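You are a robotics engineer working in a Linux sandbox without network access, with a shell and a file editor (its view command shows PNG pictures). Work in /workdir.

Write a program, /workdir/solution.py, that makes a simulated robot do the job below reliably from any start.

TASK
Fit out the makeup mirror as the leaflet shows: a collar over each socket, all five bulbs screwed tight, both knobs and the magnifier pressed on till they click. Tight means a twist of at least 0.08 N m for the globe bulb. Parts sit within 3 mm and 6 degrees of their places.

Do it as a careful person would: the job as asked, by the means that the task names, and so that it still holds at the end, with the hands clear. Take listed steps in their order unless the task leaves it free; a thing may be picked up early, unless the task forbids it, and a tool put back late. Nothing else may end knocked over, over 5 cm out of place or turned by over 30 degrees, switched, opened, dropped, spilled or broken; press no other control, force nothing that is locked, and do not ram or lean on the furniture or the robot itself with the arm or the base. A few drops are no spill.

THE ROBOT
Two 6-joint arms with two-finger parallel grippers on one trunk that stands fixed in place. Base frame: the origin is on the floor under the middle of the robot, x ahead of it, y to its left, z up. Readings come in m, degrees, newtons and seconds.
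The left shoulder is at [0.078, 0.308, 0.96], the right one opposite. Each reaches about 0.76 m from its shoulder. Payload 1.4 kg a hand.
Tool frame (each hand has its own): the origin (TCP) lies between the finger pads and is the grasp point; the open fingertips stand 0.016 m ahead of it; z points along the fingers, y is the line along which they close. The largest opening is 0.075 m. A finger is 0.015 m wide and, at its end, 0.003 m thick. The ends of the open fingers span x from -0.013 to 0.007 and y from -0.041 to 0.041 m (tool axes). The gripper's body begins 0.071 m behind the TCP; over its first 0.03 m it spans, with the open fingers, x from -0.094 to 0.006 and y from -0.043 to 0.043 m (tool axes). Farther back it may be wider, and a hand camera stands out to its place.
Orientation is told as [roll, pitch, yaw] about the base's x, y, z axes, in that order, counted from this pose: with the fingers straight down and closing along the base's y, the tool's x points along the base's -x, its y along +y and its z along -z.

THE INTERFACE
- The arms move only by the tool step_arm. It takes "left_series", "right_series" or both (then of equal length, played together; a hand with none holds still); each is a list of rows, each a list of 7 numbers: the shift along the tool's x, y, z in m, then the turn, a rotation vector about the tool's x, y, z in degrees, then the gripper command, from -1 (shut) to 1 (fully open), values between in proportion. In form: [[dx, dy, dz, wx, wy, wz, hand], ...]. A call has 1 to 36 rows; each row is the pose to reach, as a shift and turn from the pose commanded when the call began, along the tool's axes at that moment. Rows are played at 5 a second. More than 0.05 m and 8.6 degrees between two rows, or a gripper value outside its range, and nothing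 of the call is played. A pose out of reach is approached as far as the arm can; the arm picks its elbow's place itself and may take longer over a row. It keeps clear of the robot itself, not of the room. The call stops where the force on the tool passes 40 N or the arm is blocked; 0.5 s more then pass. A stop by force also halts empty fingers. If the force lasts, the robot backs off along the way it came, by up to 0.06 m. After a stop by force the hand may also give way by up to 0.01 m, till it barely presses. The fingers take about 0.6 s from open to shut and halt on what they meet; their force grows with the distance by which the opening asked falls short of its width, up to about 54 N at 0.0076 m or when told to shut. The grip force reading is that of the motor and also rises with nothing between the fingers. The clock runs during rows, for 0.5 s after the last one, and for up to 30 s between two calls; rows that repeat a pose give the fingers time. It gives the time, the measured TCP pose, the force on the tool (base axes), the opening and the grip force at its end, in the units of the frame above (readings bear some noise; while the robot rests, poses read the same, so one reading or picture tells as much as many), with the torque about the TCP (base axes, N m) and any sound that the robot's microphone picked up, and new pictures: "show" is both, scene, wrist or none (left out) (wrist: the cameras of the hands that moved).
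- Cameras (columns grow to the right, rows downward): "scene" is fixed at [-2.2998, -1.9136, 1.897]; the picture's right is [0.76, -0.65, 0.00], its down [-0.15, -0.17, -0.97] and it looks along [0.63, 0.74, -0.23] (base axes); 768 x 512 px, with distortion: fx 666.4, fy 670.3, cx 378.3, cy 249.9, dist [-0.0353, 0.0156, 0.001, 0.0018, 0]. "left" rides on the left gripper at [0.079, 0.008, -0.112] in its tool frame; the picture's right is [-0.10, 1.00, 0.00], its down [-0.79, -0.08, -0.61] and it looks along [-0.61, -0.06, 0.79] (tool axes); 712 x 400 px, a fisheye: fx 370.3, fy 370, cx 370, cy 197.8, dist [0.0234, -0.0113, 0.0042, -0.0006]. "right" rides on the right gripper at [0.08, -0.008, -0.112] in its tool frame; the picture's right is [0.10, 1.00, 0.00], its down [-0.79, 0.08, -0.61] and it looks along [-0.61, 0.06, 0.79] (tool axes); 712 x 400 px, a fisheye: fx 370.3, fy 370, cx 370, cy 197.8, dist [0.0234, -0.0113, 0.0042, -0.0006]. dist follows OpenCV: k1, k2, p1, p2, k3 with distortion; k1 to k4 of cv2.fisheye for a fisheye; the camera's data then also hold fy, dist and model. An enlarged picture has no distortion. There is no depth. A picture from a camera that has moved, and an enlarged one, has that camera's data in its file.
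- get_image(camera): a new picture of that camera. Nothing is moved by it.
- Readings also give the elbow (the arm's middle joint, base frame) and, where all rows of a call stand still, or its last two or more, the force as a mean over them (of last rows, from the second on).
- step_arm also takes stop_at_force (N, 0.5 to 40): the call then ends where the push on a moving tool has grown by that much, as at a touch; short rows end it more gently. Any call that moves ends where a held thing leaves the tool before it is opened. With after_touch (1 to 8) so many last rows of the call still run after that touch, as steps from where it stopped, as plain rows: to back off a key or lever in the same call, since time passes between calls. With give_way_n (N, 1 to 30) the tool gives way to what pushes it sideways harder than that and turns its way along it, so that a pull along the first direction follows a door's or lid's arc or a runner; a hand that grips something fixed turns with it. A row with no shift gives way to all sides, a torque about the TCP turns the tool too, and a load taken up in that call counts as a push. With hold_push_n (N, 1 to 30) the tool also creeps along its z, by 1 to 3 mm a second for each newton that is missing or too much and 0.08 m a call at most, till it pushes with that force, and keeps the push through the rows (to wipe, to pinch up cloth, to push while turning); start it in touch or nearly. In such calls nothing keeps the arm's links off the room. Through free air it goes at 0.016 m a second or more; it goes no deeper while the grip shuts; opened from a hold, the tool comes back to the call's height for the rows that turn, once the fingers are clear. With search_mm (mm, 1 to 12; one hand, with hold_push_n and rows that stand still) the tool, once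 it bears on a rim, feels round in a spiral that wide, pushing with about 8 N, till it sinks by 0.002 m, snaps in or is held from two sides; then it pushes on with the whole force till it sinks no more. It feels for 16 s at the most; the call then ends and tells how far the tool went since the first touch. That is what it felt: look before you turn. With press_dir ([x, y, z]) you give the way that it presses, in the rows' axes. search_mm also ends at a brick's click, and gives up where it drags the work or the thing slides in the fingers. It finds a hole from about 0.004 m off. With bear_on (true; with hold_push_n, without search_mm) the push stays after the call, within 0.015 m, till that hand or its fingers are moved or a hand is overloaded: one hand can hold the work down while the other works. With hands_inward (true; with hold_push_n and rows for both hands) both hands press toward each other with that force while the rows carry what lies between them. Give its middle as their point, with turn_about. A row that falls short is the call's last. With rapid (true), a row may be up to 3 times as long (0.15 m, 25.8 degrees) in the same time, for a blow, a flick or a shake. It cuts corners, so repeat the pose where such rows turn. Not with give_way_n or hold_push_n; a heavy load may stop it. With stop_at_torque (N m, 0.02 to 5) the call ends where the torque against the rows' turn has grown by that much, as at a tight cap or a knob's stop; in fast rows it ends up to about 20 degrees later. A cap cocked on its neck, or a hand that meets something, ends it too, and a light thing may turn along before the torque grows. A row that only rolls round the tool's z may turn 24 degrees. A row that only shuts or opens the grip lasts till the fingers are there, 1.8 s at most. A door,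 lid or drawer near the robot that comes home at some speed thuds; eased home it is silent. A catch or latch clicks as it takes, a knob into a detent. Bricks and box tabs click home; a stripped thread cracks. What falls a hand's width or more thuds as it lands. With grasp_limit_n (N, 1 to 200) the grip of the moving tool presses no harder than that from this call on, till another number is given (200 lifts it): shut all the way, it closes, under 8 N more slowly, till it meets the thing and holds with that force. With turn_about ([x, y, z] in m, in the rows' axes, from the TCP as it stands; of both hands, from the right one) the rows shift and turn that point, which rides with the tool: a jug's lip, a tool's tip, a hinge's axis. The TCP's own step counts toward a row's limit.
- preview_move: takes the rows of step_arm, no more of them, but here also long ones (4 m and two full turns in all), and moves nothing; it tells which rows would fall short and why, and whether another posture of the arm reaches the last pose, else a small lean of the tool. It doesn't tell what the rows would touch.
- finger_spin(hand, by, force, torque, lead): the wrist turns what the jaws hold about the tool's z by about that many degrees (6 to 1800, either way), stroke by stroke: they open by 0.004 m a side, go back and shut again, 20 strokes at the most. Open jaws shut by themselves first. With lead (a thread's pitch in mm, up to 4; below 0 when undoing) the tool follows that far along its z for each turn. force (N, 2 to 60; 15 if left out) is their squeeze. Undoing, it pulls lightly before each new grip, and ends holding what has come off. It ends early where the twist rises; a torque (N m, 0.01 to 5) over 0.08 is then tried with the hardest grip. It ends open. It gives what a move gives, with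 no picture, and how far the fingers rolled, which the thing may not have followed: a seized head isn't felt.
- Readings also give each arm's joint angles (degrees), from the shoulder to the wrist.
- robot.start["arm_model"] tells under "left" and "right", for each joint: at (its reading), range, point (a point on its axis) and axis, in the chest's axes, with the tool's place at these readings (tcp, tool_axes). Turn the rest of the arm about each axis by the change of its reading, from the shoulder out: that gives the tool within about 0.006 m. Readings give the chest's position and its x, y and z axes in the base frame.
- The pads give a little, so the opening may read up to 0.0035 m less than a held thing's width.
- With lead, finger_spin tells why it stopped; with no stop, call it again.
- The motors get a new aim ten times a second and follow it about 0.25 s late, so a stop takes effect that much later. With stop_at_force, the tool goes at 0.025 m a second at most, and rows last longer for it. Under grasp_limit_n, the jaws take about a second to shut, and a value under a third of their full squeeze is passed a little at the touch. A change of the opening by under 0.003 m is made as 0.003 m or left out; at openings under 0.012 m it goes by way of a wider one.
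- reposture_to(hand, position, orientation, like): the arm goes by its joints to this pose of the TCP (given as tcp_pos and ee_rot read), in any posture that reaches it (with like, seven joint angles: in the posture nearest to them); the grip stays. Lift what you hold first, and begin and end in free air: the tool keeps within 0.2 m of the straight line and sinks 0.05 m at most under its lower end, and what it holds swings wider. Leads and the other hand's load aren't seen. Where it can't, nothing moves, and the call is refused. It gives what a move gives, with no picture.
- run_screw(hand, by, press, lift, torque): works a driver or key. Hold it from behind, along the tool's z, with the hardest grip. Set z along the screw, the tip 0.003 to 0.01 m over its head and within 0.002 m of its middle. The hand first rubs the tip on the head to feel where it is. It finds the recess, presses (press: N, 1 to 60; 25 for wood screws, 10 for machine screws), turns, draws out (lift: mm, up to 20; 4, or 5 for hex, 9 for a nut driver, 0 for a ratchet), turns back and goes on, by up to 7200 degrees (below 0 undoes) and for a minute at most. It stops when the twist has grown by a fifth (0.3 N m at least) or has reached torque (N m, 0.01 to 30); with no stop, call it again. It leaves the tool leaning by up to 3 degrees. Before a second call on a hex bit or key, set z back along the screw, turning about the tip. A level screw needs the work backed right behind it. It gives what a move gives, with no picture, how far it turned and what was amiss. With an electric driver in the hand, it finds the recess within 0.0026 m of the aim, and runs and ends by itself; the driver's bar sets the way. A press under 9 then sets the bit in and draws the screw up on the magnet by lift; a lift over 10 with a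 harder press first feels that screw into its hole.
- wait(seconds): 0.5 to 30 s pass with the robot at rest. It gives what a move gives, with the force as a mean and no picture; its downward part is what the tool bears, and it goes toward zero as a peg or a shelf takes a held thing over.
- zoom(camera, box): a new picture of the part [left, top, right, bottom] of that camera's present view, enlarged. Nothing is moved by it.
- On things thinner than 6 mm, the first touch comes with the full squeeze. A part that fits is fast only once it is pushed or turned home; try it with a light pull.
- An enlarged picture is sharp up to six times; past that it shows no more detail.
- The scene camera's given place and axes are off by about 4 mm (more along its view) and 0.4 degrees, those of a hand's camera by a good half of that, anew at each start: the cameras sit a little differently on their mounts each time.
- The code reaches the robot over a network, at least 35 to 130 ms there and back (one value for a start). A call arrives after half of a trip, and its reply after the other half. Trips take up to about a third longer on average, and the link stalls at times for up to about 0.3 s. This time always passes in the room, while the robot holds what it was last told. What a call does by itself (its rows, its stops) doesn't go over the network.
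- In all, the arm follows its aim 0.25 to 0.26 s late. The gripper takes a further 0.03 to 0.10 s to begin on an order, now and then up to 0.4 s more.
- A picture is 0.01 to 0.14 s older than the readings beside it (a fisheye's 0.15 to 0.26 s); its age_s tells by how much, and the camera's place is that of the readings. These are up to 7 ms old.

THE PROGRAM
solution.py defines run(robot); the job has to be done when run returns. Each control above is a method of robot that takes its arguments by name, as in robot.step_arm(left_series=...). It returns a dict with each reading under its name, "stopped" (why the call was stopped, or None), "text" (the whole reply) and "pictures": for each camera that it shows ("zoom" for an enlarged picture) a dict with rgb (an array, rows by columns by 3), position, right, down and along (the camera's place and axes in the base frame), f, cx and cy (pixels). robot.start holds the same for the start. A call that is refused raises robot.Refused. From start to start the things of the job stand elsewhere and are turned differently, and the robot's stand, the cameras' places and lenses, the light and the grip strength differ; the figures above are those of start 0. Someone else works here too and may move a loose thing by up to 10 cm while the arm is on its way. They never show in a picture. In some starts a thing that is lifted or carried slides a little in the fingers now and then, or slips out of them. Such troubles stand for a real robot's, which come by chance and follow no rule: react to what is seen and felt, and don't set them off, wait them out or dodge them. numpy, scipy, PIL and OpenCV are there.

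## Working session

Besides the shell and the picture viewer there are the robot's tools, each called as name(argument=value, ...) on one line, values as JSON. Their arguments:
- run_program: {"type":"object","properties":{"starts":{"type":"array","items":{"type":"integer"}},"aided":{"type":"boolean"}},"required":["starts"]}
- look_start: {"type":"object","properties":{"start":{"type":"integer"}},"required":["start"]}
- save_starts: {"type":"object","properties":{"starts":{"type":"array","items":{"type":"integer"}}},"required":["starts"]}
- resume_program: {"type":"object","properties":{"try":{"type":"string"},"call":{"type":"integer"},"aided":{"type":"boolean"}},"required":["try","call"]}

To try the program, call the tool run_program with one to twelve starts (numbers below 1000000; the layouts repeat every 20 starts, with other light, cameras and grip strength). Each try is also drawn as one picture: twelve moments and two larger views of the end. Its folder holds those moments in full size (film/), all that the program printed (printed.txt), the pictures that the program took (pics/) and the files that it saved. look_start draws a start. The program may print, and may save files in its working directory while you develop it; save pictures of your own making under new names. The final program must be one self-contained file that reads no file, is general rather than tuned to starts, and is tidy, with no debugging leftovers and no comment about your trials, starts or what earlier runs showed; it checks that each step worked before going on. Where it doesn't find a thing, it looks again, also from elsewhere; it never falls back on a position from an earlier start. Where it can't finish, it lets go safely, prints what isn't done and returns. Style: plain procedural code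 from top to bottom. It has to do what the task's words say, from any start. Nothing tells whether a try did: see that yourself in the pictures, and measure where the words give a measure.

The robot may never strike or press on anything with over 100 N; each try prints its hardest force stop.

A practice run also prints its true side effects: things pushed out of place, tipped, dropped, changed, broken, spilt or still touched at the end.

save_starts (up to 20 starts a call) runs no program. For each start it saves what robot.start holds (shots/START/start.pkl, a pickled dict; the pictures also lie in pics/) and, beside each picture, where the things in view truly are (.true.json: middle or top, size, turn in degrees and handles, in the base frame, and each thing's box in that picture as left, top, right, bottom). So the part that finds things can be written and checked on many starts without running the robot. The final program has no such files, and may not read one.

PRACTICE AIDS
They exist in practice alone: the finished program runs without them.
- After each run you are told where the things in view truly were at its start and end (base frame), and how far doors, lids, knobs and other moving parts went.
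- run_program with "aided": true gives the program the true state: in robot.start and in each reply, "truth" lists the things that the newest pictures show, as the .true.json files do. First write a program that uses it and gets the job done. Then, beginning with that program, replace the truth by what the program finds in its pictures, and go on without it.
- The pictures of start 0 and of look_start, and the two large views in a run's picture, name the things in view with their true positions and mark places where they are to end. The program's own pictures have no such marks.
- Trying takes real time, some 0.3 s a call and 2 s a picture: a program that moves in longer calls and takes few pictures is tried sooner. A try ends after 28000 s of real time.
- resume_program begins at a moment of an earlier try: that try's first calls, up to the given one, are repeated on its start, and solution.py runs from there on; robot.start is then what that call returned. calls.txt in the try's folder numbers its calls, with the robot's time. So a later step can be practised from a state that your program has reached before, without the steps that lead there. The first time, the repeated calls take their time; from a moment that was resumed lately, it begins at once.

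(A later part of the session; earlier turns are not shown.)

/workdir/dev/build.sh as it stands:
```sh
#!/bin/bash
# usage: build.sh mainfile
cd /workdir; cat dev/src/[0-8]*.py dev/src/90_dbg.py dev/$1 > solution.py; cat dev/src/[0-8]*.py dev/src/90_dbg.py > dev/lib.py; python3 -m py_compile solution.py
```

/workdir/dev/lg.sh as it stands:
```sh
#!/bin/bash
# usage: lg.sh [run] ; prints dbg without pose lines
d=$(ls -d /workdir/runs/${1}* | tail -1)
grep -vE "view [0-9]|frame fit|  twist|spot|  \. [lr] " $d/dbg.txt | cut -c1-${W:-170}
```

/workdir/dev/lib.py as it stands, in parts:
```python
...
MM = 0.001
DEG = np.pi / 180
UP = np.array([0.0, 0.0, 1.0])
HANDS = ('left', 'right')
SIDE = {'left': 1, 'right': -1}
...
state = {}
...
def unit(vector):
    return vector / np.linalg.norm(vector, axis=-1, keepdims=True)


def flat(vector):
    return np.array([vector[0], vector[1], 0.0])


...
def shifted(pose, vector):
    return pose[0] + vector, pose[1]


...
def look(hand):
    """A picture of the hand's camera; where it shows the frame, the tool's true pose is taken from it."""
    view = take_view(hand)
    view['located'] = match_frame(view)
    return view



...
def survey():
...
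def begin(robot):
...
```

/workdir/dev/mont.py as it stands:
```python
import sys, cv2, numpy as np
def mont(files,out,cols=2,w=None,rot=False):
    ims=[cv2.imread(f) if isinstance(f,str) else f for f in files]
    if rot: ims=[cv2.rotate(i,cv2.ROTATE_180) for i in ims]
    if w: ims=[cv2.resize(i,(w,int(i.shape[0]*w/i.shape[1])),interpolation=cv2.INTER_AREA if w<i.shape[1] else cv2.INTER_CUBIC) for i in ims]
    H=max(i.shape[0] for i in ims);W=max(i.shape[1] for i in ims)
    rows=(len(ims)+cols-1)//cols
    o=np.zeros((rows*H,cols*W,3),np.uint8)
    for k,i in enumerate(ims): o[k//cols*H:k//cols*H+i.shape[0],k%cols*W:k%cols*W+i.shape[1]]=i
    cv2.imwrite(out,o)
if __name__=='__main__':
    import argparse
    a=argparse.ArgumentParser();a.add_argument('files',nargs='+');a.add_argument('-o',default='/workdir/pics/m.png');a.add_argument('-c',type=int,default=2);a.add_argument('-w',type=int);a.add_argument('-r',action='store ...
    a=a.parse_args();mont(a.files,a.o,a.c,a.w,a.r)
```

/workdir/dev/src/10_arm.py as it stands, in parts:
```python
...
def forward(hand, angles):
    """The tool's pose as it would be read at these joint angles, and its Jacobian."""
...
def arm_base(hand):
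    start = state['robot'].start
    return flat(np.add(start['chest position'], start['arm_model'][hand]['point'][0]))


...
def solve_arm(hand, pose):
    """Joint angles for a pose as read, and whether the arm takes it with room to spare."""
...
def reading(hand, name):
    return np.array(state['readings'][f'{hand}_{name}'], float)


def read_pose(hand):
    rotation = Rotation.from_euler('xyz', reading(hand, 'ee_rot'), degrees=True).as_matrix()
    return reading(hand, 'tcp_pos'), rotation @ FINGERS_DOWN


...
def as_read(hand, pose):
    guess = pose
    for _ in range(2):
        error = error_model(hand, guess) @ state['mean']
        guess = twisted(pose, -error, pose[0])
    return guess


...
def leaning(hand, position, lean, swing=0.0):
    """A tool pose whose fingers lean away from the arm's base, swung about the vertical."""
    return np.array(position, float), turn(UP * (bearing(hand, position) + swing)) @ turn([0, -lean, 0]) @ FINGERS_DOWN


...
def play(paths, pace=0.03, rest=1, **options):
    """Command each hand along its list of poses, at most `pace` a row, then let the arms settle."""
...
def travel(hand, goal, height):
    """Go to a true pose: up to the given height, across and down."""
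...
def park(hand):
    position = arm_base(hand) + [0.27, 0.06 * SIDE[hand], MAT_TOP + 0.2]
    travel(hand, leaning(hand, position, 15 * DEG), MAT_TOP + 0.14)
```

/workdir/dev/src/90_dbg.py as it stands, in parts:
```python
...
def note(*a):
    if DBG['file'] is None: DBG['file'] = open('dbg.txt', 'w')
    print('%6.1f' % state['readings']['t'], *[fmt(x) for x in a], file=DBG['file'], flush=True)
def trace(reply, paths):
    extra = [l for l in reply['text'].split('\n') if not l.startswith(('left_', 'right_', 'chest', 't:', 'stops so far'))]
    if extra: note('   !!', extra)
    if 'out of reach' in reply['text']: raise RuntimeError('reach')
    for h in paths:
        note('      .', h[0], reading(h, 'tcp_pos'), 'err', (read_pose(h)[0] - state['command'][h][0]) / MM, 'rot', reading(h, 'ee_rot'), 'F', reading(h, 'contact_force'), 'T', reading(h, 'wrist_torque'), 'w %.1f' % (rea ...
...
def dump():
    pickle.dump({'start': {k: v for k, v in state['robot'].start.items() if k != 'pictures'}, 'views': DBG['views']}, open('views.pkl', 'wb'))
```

```bash
cd /workdir; dev/lg.sh
```

```text
   3.3    !! ["left joints allow a turn about the tool's z of: [120.0, -120.0]"]
   3.3 mount left 46 46 [1.935 0.812 -1.491]
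   3.3 mount left 41 46 [0.055 -0.035 -0.119]
   6.5    !! ["left joints allow a turn about the tool's z of: [80.0, -160.0]"]
   9.8    !! ["left joints allow a turn about the tool's z of: [150.0, -80.0]"]
  11.9    !! ["left joints allow a turn about the tool's z of: [120.0, -120.0]"]
  15.7    !! ["left joints allow a turn about the tool's z of: [120.0, -130.0]"]
  19.5    !! ["right joints allow a turn about the tool's z of: [120.0, -120.0]"]
  19.5 mount right 46 46 [-1.7 -2.1 -0.2]
  19.5 mount right 44 46 [-0.031 -0.032 0.015]
  22.6    !! ["right joints allow a turn about the tool's z of: [150.0, -80.0]"]
  25.9    !! ["right joints allow a turn about the tool's z of: [80.0, -160.0]"]
  28.1    !! ["right joints allow a turn about the tool's z of: [120.0, -120.0]"]
  30.9    !! ["right joints allow a turn about the tool's z of: [120.0, -130.0]"]
  30.9 {'magnifier': [array([0.5643, 0.3191, 0.7482])], 'collar': [array([0.4894, 0.168 , 0.7473]), array([0.5602, 0.2386, 0.7472]), array([0.4894, 0.2387, 0.7474]), arra
  32.4    !! ["left joints allow a turn about the tool's z of: [120.0, -130.0]"]
  36.4    !! ["left joints allow a turn about the tool's z of: [110.0, -120.0]"]
  38.3    !! ["left joints allow a turn about the tool's z of: [110.0, -120.0]"]
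  39.9    !! ["right joints allow a turn about the tool's z of: [120.0, -130.0]"]
  43.6    !! ["right joints allow a turn about the tool's z of: [120.0, -120.0]"]
  45.5    !! ["right joints allow a turn about the tool's z of: [120.0, -120.0]"]
  47.7    !! ["left joints allow a turn about the tool's z of: [110.0, -120.0]", "right joints allow a turn about the tool's z of: [120.0, -120.0]"]
  51.9    !! ["left joints allow a turn about the tool's z of: [120.0, -120.0]", "right joints allow a turn about the tool's z of: [110.0, -130.0]"]
  53.0    !! ["left joints allow a turn about the tool's z of: [120.0, -120.0]", "right joints allow a turn about the tool's z of: [110.0, -130.0]"]
  55.5    !! ["left joints allow a turn about the tool's z of: [120.0, -120.0]", "right joints allow a turn about the tool's z of: [110.0, -130.0]"]
  56.9    !! ["left joints allow a turn about the tool's z of: [120.0, -120.0]", "right joints allow a turn about the tool's z of: [110.0, -130.0]"]
  60.5    !! ["right joints allow a turn about the tool's z of: [120.0, -130.0]"]
  62.1    !! ["left joints allow a turn about the tool's z of: [120.0, -120.0]"]
  65.4    !! ["left joints allow a turn about the tool's z of: [110.0, -120.0]"]
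  68.2    !! ["left joints allow a turn about the tool's z of: [110.0, -120.0]"]
  68.2 miss [-5.9 -5.2 -3.5] [0.3308 0.5228 -0.4195]
  71.1    !! ["left joints allow a turn about the tool's z of: [110.0, -120.0]"]
  71.1 miss [-0.675 1.115 0.826] [0.167 0.115 0.118]
  73.2    !! ["left joints allow a turn about the tool's z of: [110.0, -120.0]"]
  73.2 at grip 71 80 [-0.8404 0.9343 0.5343] [0.207 0.091 0.147]
  75.3    !! ["left joints allow a turn about the tool's z of: [110.0, -120.0]"]
  78.0    !! ["left joints allow a turn about the tool's z of: [120.0, -120.0]"]
  78.0 held magnifier 71 80 twist [0.049 0.097 -0.074] [0.0166 -0.3462 -0.4599] sd [0.3580 0.0811 0.2643]
  78.0 held magnifier 76 80 twist [-0.170 0.035 0.169] [0.0317 0.6532 -0.8804] sd [0.099 0.024 0.073]
  78.0 pick True
  82.6    !! ["left joints allow a turn about the tool's z of: [110.0, -120.0]"]
  82.6 held magnifier 61 80 twist [0.2659 -0.9902 -0.3184] [-1.094 -0.619 -0.001] sd [0.286 0.255 0.271]
  82.6 held magnifier 75 80 twist [-0.1698 0.3098 0.1178] [0.9162 0.5783 -0.4998] sd [0.086 0.076 0.077]
  85.8    !! ["left joints allow a turn about the tool's z of: [110.0, -120.0]"]
  85.8 miss [-1.9 -1.7 -3.8] [0.1298 0.4664 0.2973]
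  88.7    !! ["left joints allow a turn about the tool's z of: [110.0, -120.0]"]
  88.7 miss [0.280 -1.471 -1.141] [-0.1854 -0.3619 -0.3494]
  91.6    !! ["left joints allow a turn about the tool's z of: [110.0, -120.0]"]
  91.6 miss [-1.529 1.052 -1.373] [0.244 0.242 0.152]
  94.5    !! ["left joints allow a turn about the tool's z of: [110.0, -120.0]"]
  94.5 miss [2.2 -0.6 2.1] [-0.192 -0.214 0.084]
  97.6    !! ["left joints allow a turn about the tool's z of: [110.0, -120.0]"]
  97.6 miss [0.4197 0.8516 -0.4469] [0.154 0.164 0.091]
 100.5    !! ["left joints allow a turn about the tool's z of: [110.0, -120.0]"]
 100.5 miss [1.014 -1.041 1.508] [-0.3066 -0.3808 -0.0870]
 100.5 foot [-53.2 -28.8 34.3] [([0.504, -0.039, 0.791], 1, -129.0)] [([0.558, -0.01, 0.769], 0, -90.0)]
 102.5    !! ["left joints allow a turn about the tool's z of: [110.0, -120.0]"]
 102.5 foot [-51.2 -30.4 30.7]
 104.0    !! ["left joints allow a turn about the tool's z of: [110.0, -120.0]"]
 104.0 force 4 foot [-52.3 -29.3 28.2]
 105.8    !! ["left joints allow a turn about the tool's z of: [110.0, -120.0]"]
 105.8 force 8 foot [-52.7 -28.2 27.5]
 107.3    !! ["left joints allow a turn about the tool's z of: [110.0, -120.0]"]
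 107.3 force 12 foot [-53.7 -27.9 26.8]
 108.9    !! ["left joints allow a turn about the tool's z of: [110.0, -120.0]"]
 108.9 force 16 foot [-54.6 -27.6 26.1]
 110.5    !! ["left joints allow a turn about the tool's z of: [110.0, -120.0]", 'heard: snap']
 110.5 force 20 foot [-55.6 -26.8 24.3]
 112.3    !! ["left joints allow a turn about the tool's z of: [110.0, -120.0]"]
 112.3 held magnifier 37 80 twist [-0.5729 0.6367 0.6922] [-0.248 -0.034 -0.219] sd [0.3955 0.3441 0.3105]
 112.3 held magnifier 52 80 twist [0.071 0.064 0.064] [0.5290 0.4939 -0.5878] sd [0.148 0.139 0.117]
 112.3 foot [-52.0 -29.7 27.6]
 114.2    !! ["left joints allow a turn about the tool's z of: [110.0, -120.0]"]
 116.2    !! ["left joints allow a turn about the tool's z of: [110.0, -120.0]"]
 116.2 [([0.506, -0.04, 0.784], 0, -129.0)] [([0.558, -0.01, 0.769], 0, -90.0)]
 120.7    !! ["left joints allow a turn about the tool's z of: [120.0, -130.0]"]
 122.2    !! ["right joints allow a turn about the tool's z of: [120.0, -130.0]"]
 124.8    !! ["right joints allow a turn about the tool's z of: [120.0, -120.0]"]
 127.6    !! ["right joints allow a turn about the tool's z of: [120.0, -120.0]"]
 127.6 miss [-0.452 -1.183 0.109] [0.035 0.156 0.009]
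 132.2    !! ["right joints allow a turn about the tool's z of: [120.0, -120.0]"]
 132.2 at grip 63 80 [-3.9 0.7 -0.7] [0.1489 0.5370 0.0551]
 136.7    !! ["right joints allow a turn about the tool's z of: [120.0, -120.0]"]
 139.5    !! ["right joints allow a turn about the tool's z of: [120.0, -120.0]"]
 139.5 held knob 64 80 twist [0.7 0.9 2.4] [-0.895 -1.692 -0.317] sd [0.4977 0.1356 0.4053]
 139.5 held knob 68 80 twist [0.6486 -0.0765 -0.6886] [0.2824 0.7143 -0.9716] sd [0.099 0.030 0.086]
 139.5 pick True
 144.7    !! ["right joints allow a turn about the tool's z of: [120.0, -120.0]"]
 144.7 held knob 65 80 twist [1.107 -0.136 -0.313] [0.1686 0.2717 0.9886] sd [0.4059 0.3882 0.4319]
 144.7 held knob 65 80 twist [0.086 0.067 -0.096] [-1.101 0.864 -1.633] sd [0.092 0.086 0.100]
 147.8    !! ["right joints allow a turn about the tool's z of: [120.0, -120.0]"]
 147.8 miss [1.8 -3.4 -5.6] [-0.1166 0.3489 -0.1482]
 150.8    !! ["right joints allow a turn about the tool's z of: [120.0, -120.0]"]
 150.8 miss [-0.3117 -0.2157 0.6322] [0.164 0.159 -0.005]
 150.8 foot [-119.6 40.2 40.4] [([0.439, 0.031, 0.796], 1, -35.0), ([0.535, -0.395, 0.757], 0, -90.0)] [([0.558, -0.01, 0.769], 0, -90.0)]
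 153.1    !! ["right joints allow a turn about the tool's z of: [120.0, -120.0]"]
 153.1 foot [-120.5 39.5 29.1]
 154.6    !! ["right joints allow a turn about the tool's z of: [120.0, -120.0]"]
 154.6 force 4 foot [-121.5 39.5 28.5]
 156.2    !! ["right joints allow a turn about the tool's z of: [120.0, -120.0]"]
 156.2 force 8 foot [-122.0 39.3 27.6]
 157.7    !! ["right joints allow a turn about the tool's z of: [120.0, -120.0]"]
 157.7 force 12 foot [-122.7 39.4 26.8]
 159.3    !! ["right joints allow a turn about the tool's z of: [120.0, -120.0]", 'heard: snap']
 159.3 force 16 foot [-123.6 39.4 25.0]
 160.8    !! ["right joints allow a turn about the tool's z of: [110.0, -120.0]"]
 160.8 held knob 73 80 twist [-0.1878 -0.6007 -0.1777] [0.9213 -0.3959 0.0068] sd [0.3737 0.3611 0.3771]
 160.8 held knob 58 80 twist [-0.3102 -0.2241 0.2493] [-0.977 1.271 -0.832] sd [0.107 0.102 0.104]
 160.8 foot [-121.5 38.8 28.0]
 162.8    !! ["right joints allow a turn about the tool's z of: [110.0, -120.0]"]
 164.7    !! ["right joints allow a turn about the tool's z of: [120.0, -120.0]"]
 164.7 [([0.438, 0.03, 0.783], 0, -35.0), ([0.535, -0.395, 0.757], 0, -90.0)] [([0.558, -0.01, 0.769], 0, -90.0)]
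 166.3    !! ["right joints allow a turn about the tool's z of: [120.0, -120.0]"]
 171.3    !! ["right joints allow a turn about the tool's z of: [120.0, -120.0]"]
 174.1    !! ["right joints allow a turn about the tool's z of: [120.0, -120.0]"]
 174.1 miss [0.0 -3.0 2.1] [-0.043 0.011 -0.164]
 179.8    !! ["right joints allow a turn about the tool's z of: [120.0, -120.0]"]
 179.8 miss [-2.7 2.2 -3.7] [0.2326 0.6469 -0.1634]
 185.1    !! ["right joints allow a turn about the tool's z of: [120.0, -120.0]"]
 185.1 miss [1.3 -2.0 3.4] [-0.2006 -0.5614 0.2121]
 189.5    !! ["right joints allow a turn about the tool's z of: [120.0, -120.0]"]
 189.5 at grip 65 80 [-1.369 -0.665 1.031] [-0.072 -0.079 0.280]
 193.4    !! ["right joints allow a turn about the tool's z of: [120.0, -120.0]"]
 196.1    !! ["right joints allow a turn about the tool's z of: [120.0, -120.0]"]
 196.1 held knob 62 80 twist [0.5108 0.7493 0.7083] [-0.746 -1.571 0.477] sd [0.5498 0.1310 0.4437]
 196.1 held knob 70 80 twist [0.951 -0.115 -1.024] [0.189 1.131 1.243] sd [0.113 0.027 0.097]
 196.1 pick True
 200.7    !! ["right joints allow a turn about the tool's z of: [120.0, -120.0]"]
 200.7 held knob 66 80 twist [0.4619 -0.6436 -0.1815] [0.200 0.089 -0.164] sd [0.4624 0.3698 0.4207]
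 200.7 held knob 62 80 twist [-0.190 -0.166 0.217] [-1.129 0.937 -0.807] sd [0.094 0.077 0.089]
 203.9    !! ["right joints allow a turn about the tool's z of: [120.0, -120.0]"]
 203.9 miss [0.4 -1.6 -6.1] [-0.160 0.235 -0.002]
 206.8    !! ["right joints allow a turn about the tool's z of: [120.0, -120.0]"]
 206.8 miss [-0.370 0.562 1.853] [0.039 0.173 -0.079]
 206.8 foot [-119.6 -40.6 39.2] [([0.438, 0.03, 0.783], 0, -35.0), ([0.439, -0.049, 0.795], 1, -45.0)] [([0.558, -0.01, 0.769], 0, -90.0)]
 209.3    !! ["right joints allow a turn about the tool's z of: [120.0, -120.0]"]
 209.3 foot [-119.8 -40.4 38.7]
 210.8    !! ["right joints allow a turn about the tool's z of: [120.0, -120.0]"]
 210.8 force 4 foot [-122.1 -41.2 36.5]
 212.4    !! ["right joints allow a turn about the tool's z of: [120.0, -120.0]"]
 212.4 force 8 foot [-121.9 -42.4 29.1]
 214.0    !! ["right joints allow a turn about the tool's z of: [120.0, -120.0]"]
 214.0 force 12 foot [-122.1 -43.3 27.8]
 215.5    !! ["right joints allow a turn about the tool's z of: [120.0, -120.0]"]
 215.5 force 16 foot [-122.5 -44.0 27.0]
 217.1    !! ["right joints allow a turn about the tool's z of: [120.0, -120.0]", 'heard: snap']
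 217.1 force 20 foot [-123.0 -44.2 25.5]
 218.7    !! ["right joints allow a turn about the tool's z of: [120.0, -120.0]"]
 218.7 held knob 68 80 twist [0.5651 0.0140 -0.1538] [0.5855 -0.9489 -0.2323] sd [0.4490 0.3339 0.4016]
 218.7 held knob 65 80 twist [-0.5352 -0.2350 0.4024] [-0.636 1.493 0.455] sd [0.127 0.090 0.111]
 218.7 foot [-121.8 -41.0 28.2]
 220.4    !! ["right joints allow a turn about the tool's z of: [120.0, -120.0]"]
 222.4    !! ["right joints allow a turn about the tool's z of: [120.0, -120.0]"]
 222.4 [([0.438, 0.03, 0.783], 0, -35.0), ([0.438, -0.05, 0.783], 0, -45.0)] [([0.558, -0.01, 0.769], 0, -90.0)]
 226.0    !! ["right joints allow a turn about the tool's z of: [120.0, -130.0]"]
 227.6    !! ["left joints allow a turn about the tool's z of: [120.0, -130.0]"]
 231.1    !! ["left joints allow a turn about the tool's z of: [110.0, -120.0]"]
 233.1    !! ["left joints allow a turn about the tool's z of: [110.0, -120.0]"]
 234.4    !! ["right joints allow a turn about the tool's z of: [120.0, -130.0]"]
 237.8    !! ["right joints allow a turn about the tool's z of: [120.0, -120.0]"]
 239.7    !! ["right joints allow a turn about the tool's z of: [120.0, -120.0]"]
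 241.9    !! ["left joints allow a turn about the tool's z of: [110.0, -120.0]", "right joints allow a turn about the tool's z of: [120.0, -120.0]"]
 245.8    !! ["left joints allow a turn about the tool's z of: [120.0, -120.0]", "right joints allow a turn about the tool's z of: [110.0, -130.0]"]
 247.0    !! ["left joints allow a turn about the tool's z of: [120.0, -120.0]", "right joints allow a turn about the tool's z of: [110.0, -130.0]"]
 249.9    !! ["left joints allow a turn about the tool's z of: [120.0, -120.0]", "right joints allow a turn about the tool's z of: [110.0, -130.0]"]
 251.2    !! ["left joints allow a turn about the tool's z of: [120.0, -120.0]", "right joints allow a turn about the tool's z of: [110.0, -130.0]"]
 254.8    !! ["right joints allow a turn about the tool's z of: [120.0, -130.0]"]
 256.1    !! ["left joints allow a turn about the tool's z of: [120.0, -120.0]"]
 258.9    !! ["left joints allow a turn about the tool's z of: [110.0, -120.0]"]
 261.6    !! ["left joints allow a turn about the tool's z of: [110.0, -120.0]"]
 261.6 miss [-6.9 -3.0 -4.7] [0.1437 0.5082 -0.5791]
 264.6    !! ["left joints allow a turn about the tool's z of: [110.0, -120.0]"]
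 264.6 miss [-0.7859 0.2537 -0.3573] [0.098 0.147 0.039]
 266.7    !! ["left joints allow a turn about the tool's z of: [110.0, -120.0]"]
 266.7 at grip 69 80 [0.3541 -0.2161 0.6799] [0.081 0.093 -0.021]
 269.2    !! ["left joints allow a turn about the tool's z of: [110.0, -120.0]"]
 271.9    !! ["left joints allow a turn about the tool's z of: [110.0, -120.0]"]
 271.9 held collar 66 80 twist [-0.203 -0.490 1.386] [-0.0424 -0.0733 -0.7977] sd [0.5373 0.2116 0.3155]
 271.9 held collar 62 80 twist [-0.5139 0.2762 0.3412] [-0.0055 0.0630 0.8404] sd [0.172 0.068 0.096]
 271.9 pick True
 274.7    !! ["left joints allow a turn about the tool's z of: [110.0, -120.0]"]
 274.7 held collar 73 80 twist [1.178 -0.340 -0.321] [-0.3033 -0.0668 -0.4534] sd [0.4773 0.2598 0.2717]
 274.7 held collar 65 80 twist [-0.7009 0.4112 0.3555] [0.2840 0.0743 0.4174] sd [0.158 0.089 0.088]
 277.9    !! ["left joints allow a turn about the tool's z of: [110.0, -120.0]"]
 277.9 miss [-0.2 -0.7 -4.6] [0.018 0.094 0.198]
 280.8    !! ["left joints allow a turn about the tool's z of: [110.0, -120.0]"]
 280.8 miss [-1.382 0.381 -1.967] [0.281 0.201 -0.011]
 283.7    !! ["left joints allow a turn about the tool's z of: [110.0, -120.0]"]
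 283.7 miss [1.163 -0.193 1.608] [-0.061 -0.291 0.019]
 286.8    !! ["left joints allow a turn about the tool's z of: [110.0, -120.0]"]
 286.8 miss [0.3181 -0.2011 -0.8492] [-0.064 -0.080 0.186]
 286.8 foot [49.6 98.2 45.8] [([0.475, 0.17, 0.755], 0, -90.0), ([0.475, 0.24, 0.755], 0, -90.0), ([0.545, 0.24, 0.755], 0, -90.0), ([0.475, 0.31, 0.755], 0, -90.0), ([0.
 289.6    !! ["left joints allow a turn about the tool's z of: [110.0, -120.0]"]
 289.6 foot [51.4 97.1 26.6]
 290.9    !! ["left joints allow a turn about the tool's z of: [110.0, -120.0]"]
 290.9 force 2 foot [51.1 97.2 25.3]
 292.0    !! ["left joints allow a turn about the tool's z of: [110.0, -120.0]"]
 292.0 held collar 71 80 twist [0.1573 -0.4052 -0.3927] [0.0926 0.2095 -0.3257] sd [0.4759 0.2604 0.2714]
 292.0 held collar 69 80 twist [-0.5276 0.3656 0.3699] [0.009 -0.213 0.107] sd [0.164 0.090 0.088]
 292.0 foot [51.1 97.0 25.4]
 294.0    !! ["left joints allow a turn about the tool's z of: [110.0, -120.0]"]
 295.9    !! ["left joints allow a turn about the tool's z of: [110.0, -120.0]"]
 295.9 [([0.475, 0.17, 0.755], 0, -90.0), ([0.475, 0.24, 0.755], 0, -90.0), ([0.545, 0.24, 0.755], 0, -90.0), ([0.475, 0.31, 0.755], 0, -90.0), ([0.529, 0.099, 0.781], 0,
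 297.6    !! ["left joints allow a turn about the tool's z of: [110.0, -120.0]"]
 300.1    !! ["left joints allow a turn about the tool's z of: [120.0, -120.0]"]
 302.9    !! ["left joints allow a turn about the tool's z of: [120.0, -120.0]"]
 302.9 miss [-4.4 -3.2 -0.5] [0.150 0.028 -0.287]
 305.9    !! ["left joints allow a turn about the tool's z of: [120.0, -120.0]"]
 305.9 miss [-0.5090 0.1828 0.5041] [0.115 0.019 -0.195]
 308.0    !! ["left joints allow a turn about the tool's z of: [120.0, -120.0]"]
 308.0 at grip 74 80 [-1.721 0.975 -0.528] [0.2653 0.3192 -0.1361]
 310.4    !! ["left joints allow a turn about the tool's z of: [120.0, -120.0]"]
 313.1    !! ["left joints allow a turn about the tool's z of: [120.0, -120.0]"]
 313.1 held collar 68 80 twist [0.596 -0.451 1.073] [-0.0501 0.2531 0.3750] sd [0.5060 0.2176 0.2979]
 313.1 held collar 68 80 twist [-0.210 0.119 0.298] [-0.0017 0.0349 -0.3690] sd [0.186 0.082 0.105]
 313.1 pick True
 315.9    !! ["left joints allow a turn about the tool's z of: [120.0, -120.0]"]
 315.9 held collar 74 80 twist [0.7468 -0.6127 -0.3641] [0.4128 0.0408 0.4931] sd [0.4483 0.2874 0.2692]
 315.9 held collar 72 80 twist [-0.8087 0.5412 0.5349] [-0.3986 0.0527 -0.9082] sd [0.142 0.097 0.083]
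 319.1    !! ["left joints allow a turn about the tool's z of: [120.0, -120.0]"]
 319.1 miss [0.6 -0.4 -2.8] [-0.044 -0.045 0.063]
 322.1    !! ["left joints allow a turn about the tool's z of: [120.0, -120.0]"]
 322.1 miss [1.6 -0.9 2.3] [-0.140 -0.188 0.054]
 325.2    !! ["left joints allow a turn about the tool's z of: [120.0, -120.0]"]
 325.2 miss [-3.4 1.1 -3.6] [0.174 0.285 0.045]
 328.1    !! ["left joints allow a turn about the tool's z of: [120.0, -120.0]"]
 328.1 miss [1.989 1.119 0.852] [0.162 0.208 0.052]
 331.3    !! ["left joints allow a turn about the tool's z of: [120.0, -120.0]"]
 331.3 miss [0.089 -1.613 0.879] [-0.071 -0.248 0.037]
 334.2    !! ["left joints allow a turn about the tool's z of: [120.0, -120.0]"]
 334.2 miss [-1.537 -0.862 0.138] [0.046 -0.079 0.013]
 334.2 foot [-58.5 98.8 44.9] [([0.42, 0.1, 0.798], 2, -104.0), ([0.475, 0.24, 0.755], 0, -90.0), ([0.545, 0.24, 0.755], 0, -90.0), ([0.475, 0.31, 0.755], 0, -90.0), ([0.
 336.9    !! ["left joints allow a turn about the tool's z of: [120.0, -120.0]"]
 336.9 foot [-58.5 97.4 29.2]
 338.2    !! ["left joints allow a turn about the tool's z of: [120.0, -120.0]"]
 338.2 force 2 foot [-58.8 97.5 29.1]
 339.4    !! ["left joints allow a turn about the tool's z of: [120.0, -120.0]"]
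 339.4 held collar 78 80 twist [0.4 -0.4 -3.0] [-1.038 -1.655 0.254] sd [0.4202 0.2782 0.2676]
 339.4 held collar 75 80 twist [-0.5228 0.3328 0.3775] [-0.1825 0.0123 0.9618] sd [0.133 0.086 0.081]
 339.4 foot [-58.5 97.3 26.6]
 341.4    !! ["left joints allow a turn about the tool's z of: [120.0, -120.0]"]
 343.3    !! ["left joints allow a turn about the tool's z of: [120.0, -120.0]"]
 343.3 [([0.42, 0.099, 0.781], 0, -104.0), ([0.475, 0.24, 0.755], 0, -90.0), ([0.545, 0.24, 0.755], 0, -90.0), ([0.475, 0.31, 0.755], 0, -90.0), ([0.529, 0.099, 0.781], 0
 344.9    !! ["left joints allow a turn about the tool's z of: [120.0, -120.0]"]
 348.3    !! ["left joints allow a turn about the tool's z of: [110.0, -120.0]"]
 351.1    !! ["left joints allow a turn about the tool's z of: [110.0, -120.0]"]
 351.1 miss [-6.2 -3.1 -3.3] [0.216 0.214 -0.151]
 354.0    !! ["left joints allow a turn about the tool's z of: [110.0, -120.0]"]
 354.0 miss [0.237 -1.000 0.378] [0.280 0.017 -0.049]
 356.1    !! ["left joints allow a turn about the tool's z of: [110.0, -120.0]"]
 356.1 at grip 68 80 [-1.713 -0.326 -0.977] [0.3335 0.1996 0.1506]
 358.4    !! ["left joints allow a turn about the tool's z of: [110.0, -120.0]"]
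 361.2    !! ["left joints allow a turn about the tool's z of: [110.0, -120.0]"]
 361.2 held collar 68 80 twist [0.2687 0.1308 0.6555] [-0.0666 -0.4485 0.2403] sd [0.5303 0.1437 0.3074]
 361.2 held collar 63 80 twist [-0.8943 0.1885 0.5431] [0.0533 0.4103 -0.7680] sd [0.181 0.046 0.100]
 361.2 pick True
 365.8    !! ["left joints allow a turn about the tool's z of: [110.0, -120.0]"]
 365.8 held collar 69 80 twist [-0.4026 -0.7033 0.0645] [1.411 1.081 0.590] sd [0.3769 0.4247 0.2947]
 365.8 held collar 70 80 twist [-0.074 0.081 0.123] [-0.1960 0.4743 -0.2054] sd [0.116 0.138 0.091]
 368.9    !! ["left joints allow a turn about the tool's z of: [110.0, -120.0]"]
 368.9 miss [-1.1 -0.6 -5.0] [-0.0864 0.3743 0.1772]
 371.8    !! ["left joints allow a turn about the tool's z of: [110.0, -120.0]"]
 371.8 miss [-0.368 -0.625 1.875] [-0.205 -0.243 -0.240]
 374.9    !! ["left joints allow a turn about the tool's z of: [110.0, -120.0]"]
 374.9 miss [1.139 -0.810 0.481] [0.0358 -0.1265 0.3097]
 377.9    !! ["left joints allow a turn about the tool's z of: [110.0, -120.0]"]
 377.9 miss [-0.704 1.067 -1.695] [0.3619 -0.0384 -0.0314]
 380.8    !! ["left joints allow a turn about the tool's z of: [110.0, -120.0]"]
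 380.8 miss [-0.4647 0.4480 0.8050] [-0.094 0.174 -0.029]
 380.8 foot [-59.5 -98.4 44.2] [([0.42, 0.099, 0.781], 0, -104.0), ([0.475, 0.24, 0.755], 0, -90.0), ([0.42, -0.097, 0.8], 1, -125.0), ([0.475, 0.31, 0.755], 0, -90.0), (
 383.5    !! ["left joints allow a turn about the tool's z of: [110.0, -120.0]"]
 383.5 foot [-59.2 -99.2 26.0]
 384.8    !! ["left joints allow a turn about the tool's z of: [110.0, -120.0]"]
 384.8 force 2 foot [-58.8 -98.3 25.8]
 385.9    !! ["left joints allow a turn about the tool's z of: [110.0, -120.0]"]
 385.9 held collar 72 80 twist [-0.3616 0.0330 -0.2891] [0.075 0.067 -0.216] sd [0.3494 0.4062 0.2598]
 385.9 held collar 74 80 twist [-0.3020 0.3811 0.2582] [0.0104 -0.0125 -0.7242] sd [0.122 0.138 0.084]
 385.9 foot [-59.4 -98.9 25.8]
 387.8    !! ["left joints allow a turn about the tool's z of: [110.0, -120.0]"]
 389.8    !! ["left joints allow a turn about the tool's z of: [110.0, -120.0]"]
 389.8 [([0.42, 0.099, 0.781], 0, -104.0), ([0.475, 0.24, 0.755], 0, -90.0), ([0.42, -0.097, 0.781], 0, -125.0), ([0.475, 0.31, 0.755], 0, -90.0), ([0.529, 0.099, 0.781],
 394.4    !! ["left joints allow a turn about the tool's z of: [120.0, -130.0]"]
 395.8    !! ["right joints allow a turn about the tool's z of: [120.0, -130.0]"]
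 398.5    !! ["right joints allow a turn about the tool's z of: [120.0, -120.0]"]
 401.3    !! ["right joints allow a turn about the tool's z of: [120.0, -120.0]"]
 401.3 miss [-0.1 -1.9 -2.9] [-0.1665 0.7601 0.1158]
 402.8    !! ["right joints allow a turn about the tool's z of: [120.0, -120.0]"]
 402.8 miss [0.620 -1.787 1.113] [-0.0330 0.5147 0.1250]
 405.4    !! ["right joints allow a turn about the tool's z of: [120.0, -120.0]"]
 405.4 at grip 30 48 [-1.028 -1.666 0.372] [-0.0809 0.5513 0.0891]
 407.7    !! ["right joints allow a turn about the tool's z of: [120.0, -120.0]"]
 410.4    !! ["right joints allow a turn about the tool's z of: [120.0, -120.0]"]
 410.4 held bulb 26 48 twist [-1.226 0.202 0.499] [-0.0794 -0.4322 -0.5063] sd [0.7233 0.5809 0.2435]
 410.4 held bulb 18 48 twist [0.3437 -0.0469 -0.1057] [-0.6181 0.0363 0.1082] sd [0.4005 0.3890 0.1194]
 410.4 pick False
 413.0    !! ["right joints allow a turn about the tool's z of: [120.0, -120.0]"]
 413.0 held bulb 17 48 twist [1.120 0.156 -0.498] [-0.5469 -0.1969 0.1941] sd [0.8605 0.7150 0.5437]
 416.1    !! ["right joints allow a turn about the tool's z of: [120.0, -120.0]"]
 416.1 miss [1.0 -2.1 -5.9] [-0.138 -0.034 -0.065]
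 419.0    !! ["right joints allow a turn about the tool's z of: [120.0, -120.0]"]
 419.0 miss [-2.0 -0.8 -1.1] [-0.0778 0.3451 -0.0181]
 421.9    !! ["right joints allow a turn about the tool's z of: [120.0, -120.0]"]
 421.9 miss [1.021 0.753 0.445] [0.110 0.136 0.017]
 424.8    !! ["right joints allow a turn about the tool's z of: [120.0, -120.0]"]
 424.8 miss [0.3108 0.1412 0.8411] [0.088 -0.007 0.064]
```

```bash
cd /workdir; sed -i "s/'stops so far'/'stops so far', 'left joints', 'right joints'/" dev/src/90_dbg.py
grep -B1 -E "held (knob|bulb|collar|magn)" runs/014_start1/dbg.txt | grep view | awk '{printf "%s%s ", $3, $5}'; tail -3 runs/014_start1/dbg.txt | cut -c1-100
```

```text
21 22zoom 24 25zoom 34 35zoom 40 41zoom 43 44zoom 49 50zoom 57 58zoom 60 61zoom 66 67zoom 78 79zoom 81 82zoom 89 90zoom 96 97zoom 99 100zoom 109 110zoom 116 117zoom 119 120zoom 128 129zoom 135 136zoom 138  424.8   twist [0.6519 -0.5239 0.0336] [-0.023 -0.061 -0.116] offset [-0.5977 0.4867 -0.0346] frame 
 424.8 miss [0.3108 0.1412 0.8411] [0.088 -0.007 0.064]
 424.8 view 143 right zoom
```

```bash
cd /workdir; python3 dev/vw.py 25 44 100 136 143 120 -c 3 -w 480 -g 0.8; python3 dev/vw.py 134 142 -c 2 -o pics/a.png
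```

```text
(no output)
```

View /workdir/pics/m.png

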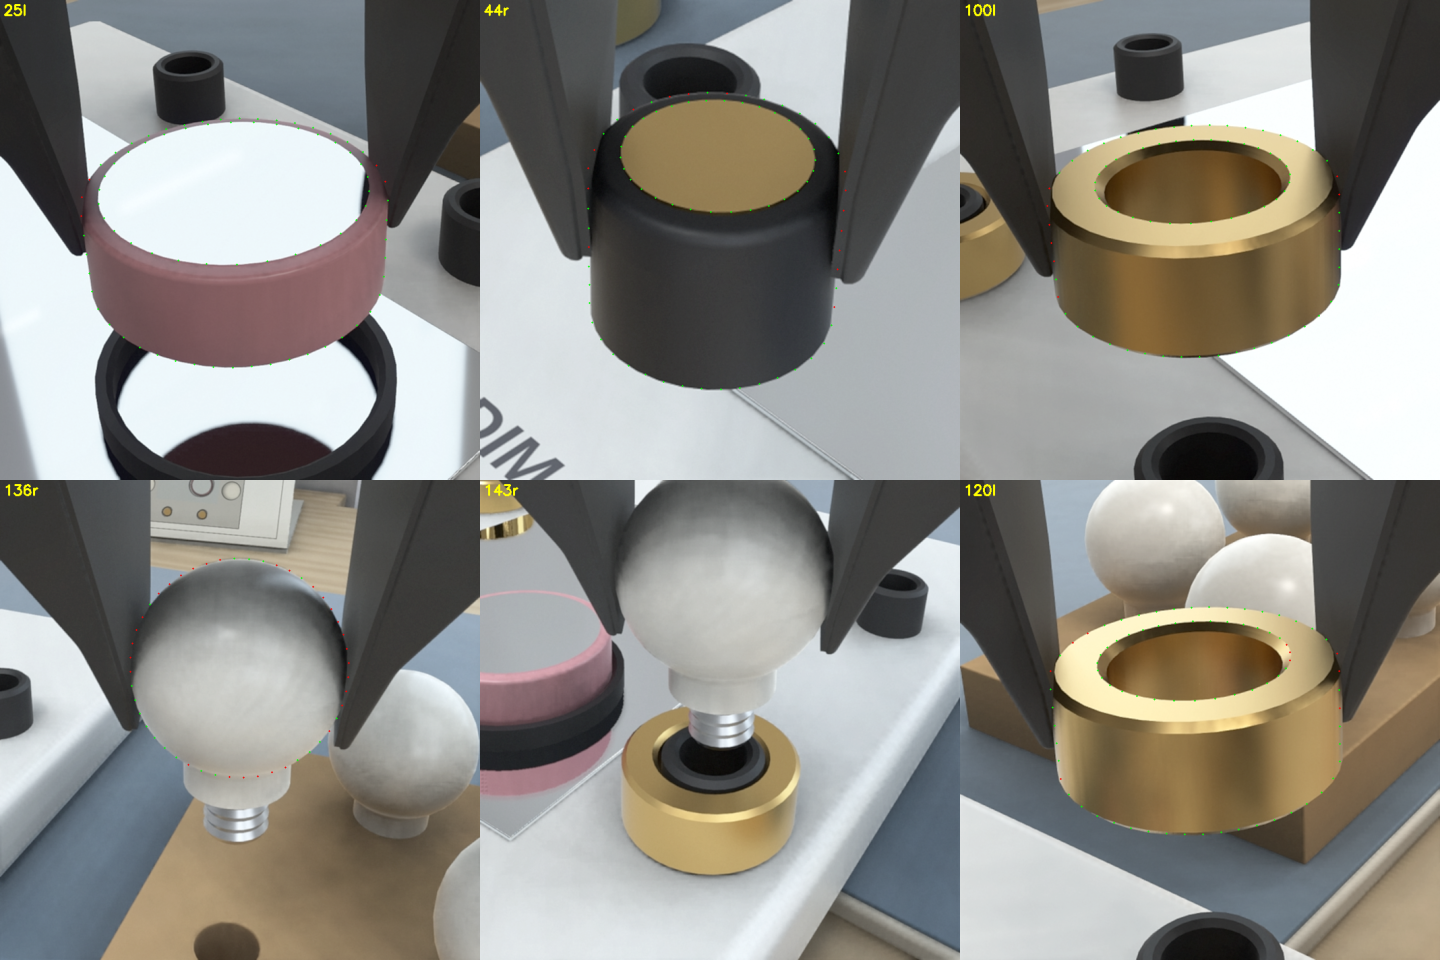

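View /workdir/pics/a.png

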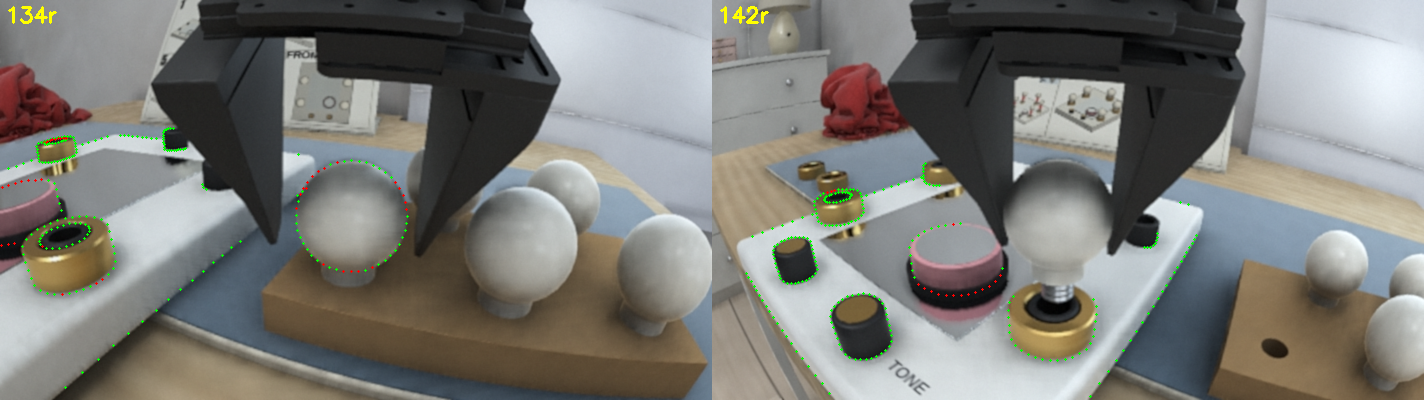

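```bash
cd /workdir; cat > dev/m_e2.py <<'E'
def jmove(hand, q, pace=0.008, rest=3):
    q0 = solve_arm(hand, state['command'][hand])[0]
    play({hand: [forward(hand, q)[0]]}, pace=pace, rest=rest)
    LOG.append((hand, q0, q, solve_arm(hand, read_pose(hand))[0], reading(hand, 'joint angles')))
LOG = []
def run(robot):
    from scipy.optimize import nnls
    begin(robot)
    rnd = np.random.default_rng(0)
    try:
        survey()
        for hand in HANDS:
            for p, lean in (([0.43, 0.05], 20), ([0.55, 0.04], 30), ([0.47, 0.2], 30)):
                goal = leaning(hand, [p[0], p[1] * SIDE[hand], 0.845], lean * DEG)
                travel(hand, goal, 0.88)
                q = solve_arm(hand, as_read(hand, goal))[0]
                for k in range(8):
                    jmove(hand, q + rnd.choice([-1, 1], 6) * 1.3 * DEG * (1 + rnd.random(6) * .3) * np.array([1, 1, 1, 2, 2, 2]), pace=0.02, rest=2)
                for k in range(3):
                    q = solve_arm(hand, as_read(hand, goal))[0]
                    J = forward(hand, q)[1]
                    d = np.linalg.solve(J, [0, 0, -0.018, 0, 0, 0])
                    outward = unit(flat(goal[0]) - arm_base(hand)); side = np.cross(UP, outward)
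                    d[0] = 1.3 * DEG * np.sign(J[:3, 0] @ side); d[4] = -2.5 * DEG * np.sign(J[:3, 4] @ side)
                    d[2] = -1.3 * DEG * np.sign(J[:3, 2] @ outward); d[3] += 1.5 * DEG * np.sign(J[:3, 3] @ outward)
                    if k == 0: note('d', d / DEG, J[:3] @ d / MM)
                    jmove(hand, q - d, pace=0.02, rest=0); jmove(hand, q)
                    target = None; out = []
                    for it in range(5):
                        v = look(hand)
                        if target is None: target = v['tool'][0] + np.r_[rnd.normal(size=2) * 1.5 * MM, -0.003]
                        miss = target - v['tool'][0]
                        out.append('(%.1f %.1f %.1f)' % (miss @ outward / MM, miss @ side / MM, miss[2] / MM))
                        if it == 4: break
                        A = np.vstack([J[:3] * [[1], [1], [0.15]], 0.02 * J[3:], 0.01 * np.eye(6)]) * np.sign(d)
                        x = nnls(A, np.r_[miss * [1, 1, 0.15], np.zeros(9)])[0]
                        q = q + x * np.sign(d)
                        jmove(hand, q, rest=2)
                    play({hand: [shifted(state['command'][hand], -UP * 0.004)]}, pace=0.002, rest=2)
                    miss = target - look(hand)['tool'][0]
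                    note('fine', hand, *out, 'after 4 down (%.1f %.1f %.1f)' % (miss @ outward / MM, miss @ side / MM, miss[2] / MM))
            park(hand)
    except Exception:
        note(traceback.format_exc())
    pickle.dump(LOG, open('joints.pkl', 'wb'))
E
dev/build.sh m_e2.py
```

```text
(no output)
```

run_program(starts=[1], aided=true)

```text
start 1: the program ran to its end; ended at 299 s after 312 calls; force stops 0; side effects: none; picture: runs/015_start1/film.png
truly, at the start (base frame, m): makeup mirror frame middle [0.64, -0.01, 0.769], turned -90.0 degrees; bulb collar middle [0.475, 0.17, 0.755], turned -90.0 degrees; bulb collar middle [0.475, 0.24, 0.755], turned -90.0 degrees; bulb collar middle [0.545, 0.24, 0.755], turned -90.0 degrees; bulb collar middle [0.475, 0.31, 0.755], turned -90.0 degrees; bulb collar middle [0.545, 0.17, 0.755], turned -90.0 degrees; globe bulb middle [0.478, -0.196, 0.784], turned -90.0 degrees; globe bulb middle [0.478, -0.26, 0.784], turned -90.0 degrees; globe bulb middle [0.478, -0.324, 0.784], turned -90.0 degrees; globe bulb middle [0.542, -0.228, 0.784], turned -90.0 degrees; globe bulb middle [0.542, -0.292, 0.784], turned -90.0 degrees; dimmer knob middle [0.475, -0.395, 0.757], turned -90.0 degrees; dimmer knob middle [0.535, -0.395, 0.757], turned -90.0 degrees; round magnifier middle [0.55, 0.32, 0.757], turned -90.0 degrees; bulb holder middle [0.51, -0.26, 0.758], turned -90.0 degrees
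truly, at the end (base frame, m): makeup mirror frame middle [0.64, -0.01, 0.769], turned -90.0 degrees; bulb collar middle [0.475, 0.17, 0.755], turned -90.0 degrees; bulb collar middle [0.475, 0.24, 0.755], turned -90.0 degrees; bulb collar middle [0.545, 0.24, 0.755], turned -90.0 degrees; bulb collar middle [0.475, 0.31, 0.755], turned -90.0 degrees; bulb collar middle [0.545, 0.17, 0.755], turned -90.0 degrees; globe bulb middle [0.478, -0.196, 0.784], turned -90.0 degrees; globe bulb middle [0.478, -0.26, 0.784], turned -90.0 degrees; globe bulb middle [0.478, -0.324, 0.784], turned -90.0 degrees; globe bulb middle [0.542, -0.228, 0.784], turned -90.0 degrees; globe bulb middle [0.542, -0.292, 0.784], turned -90.0 degrees; dimmer knob middle [0.475, -0.395, 0.757], turned -90.0 degrees; dimmer knob middle [0.535, -0.395, 0.757], turned -90.0 degrees; round magnifier middle [0.55, 0.32, 0.757], turned -90.0 degrees; bulb holder middle [0.51, -0.26, 0.758], turned -90.0 degrees
```

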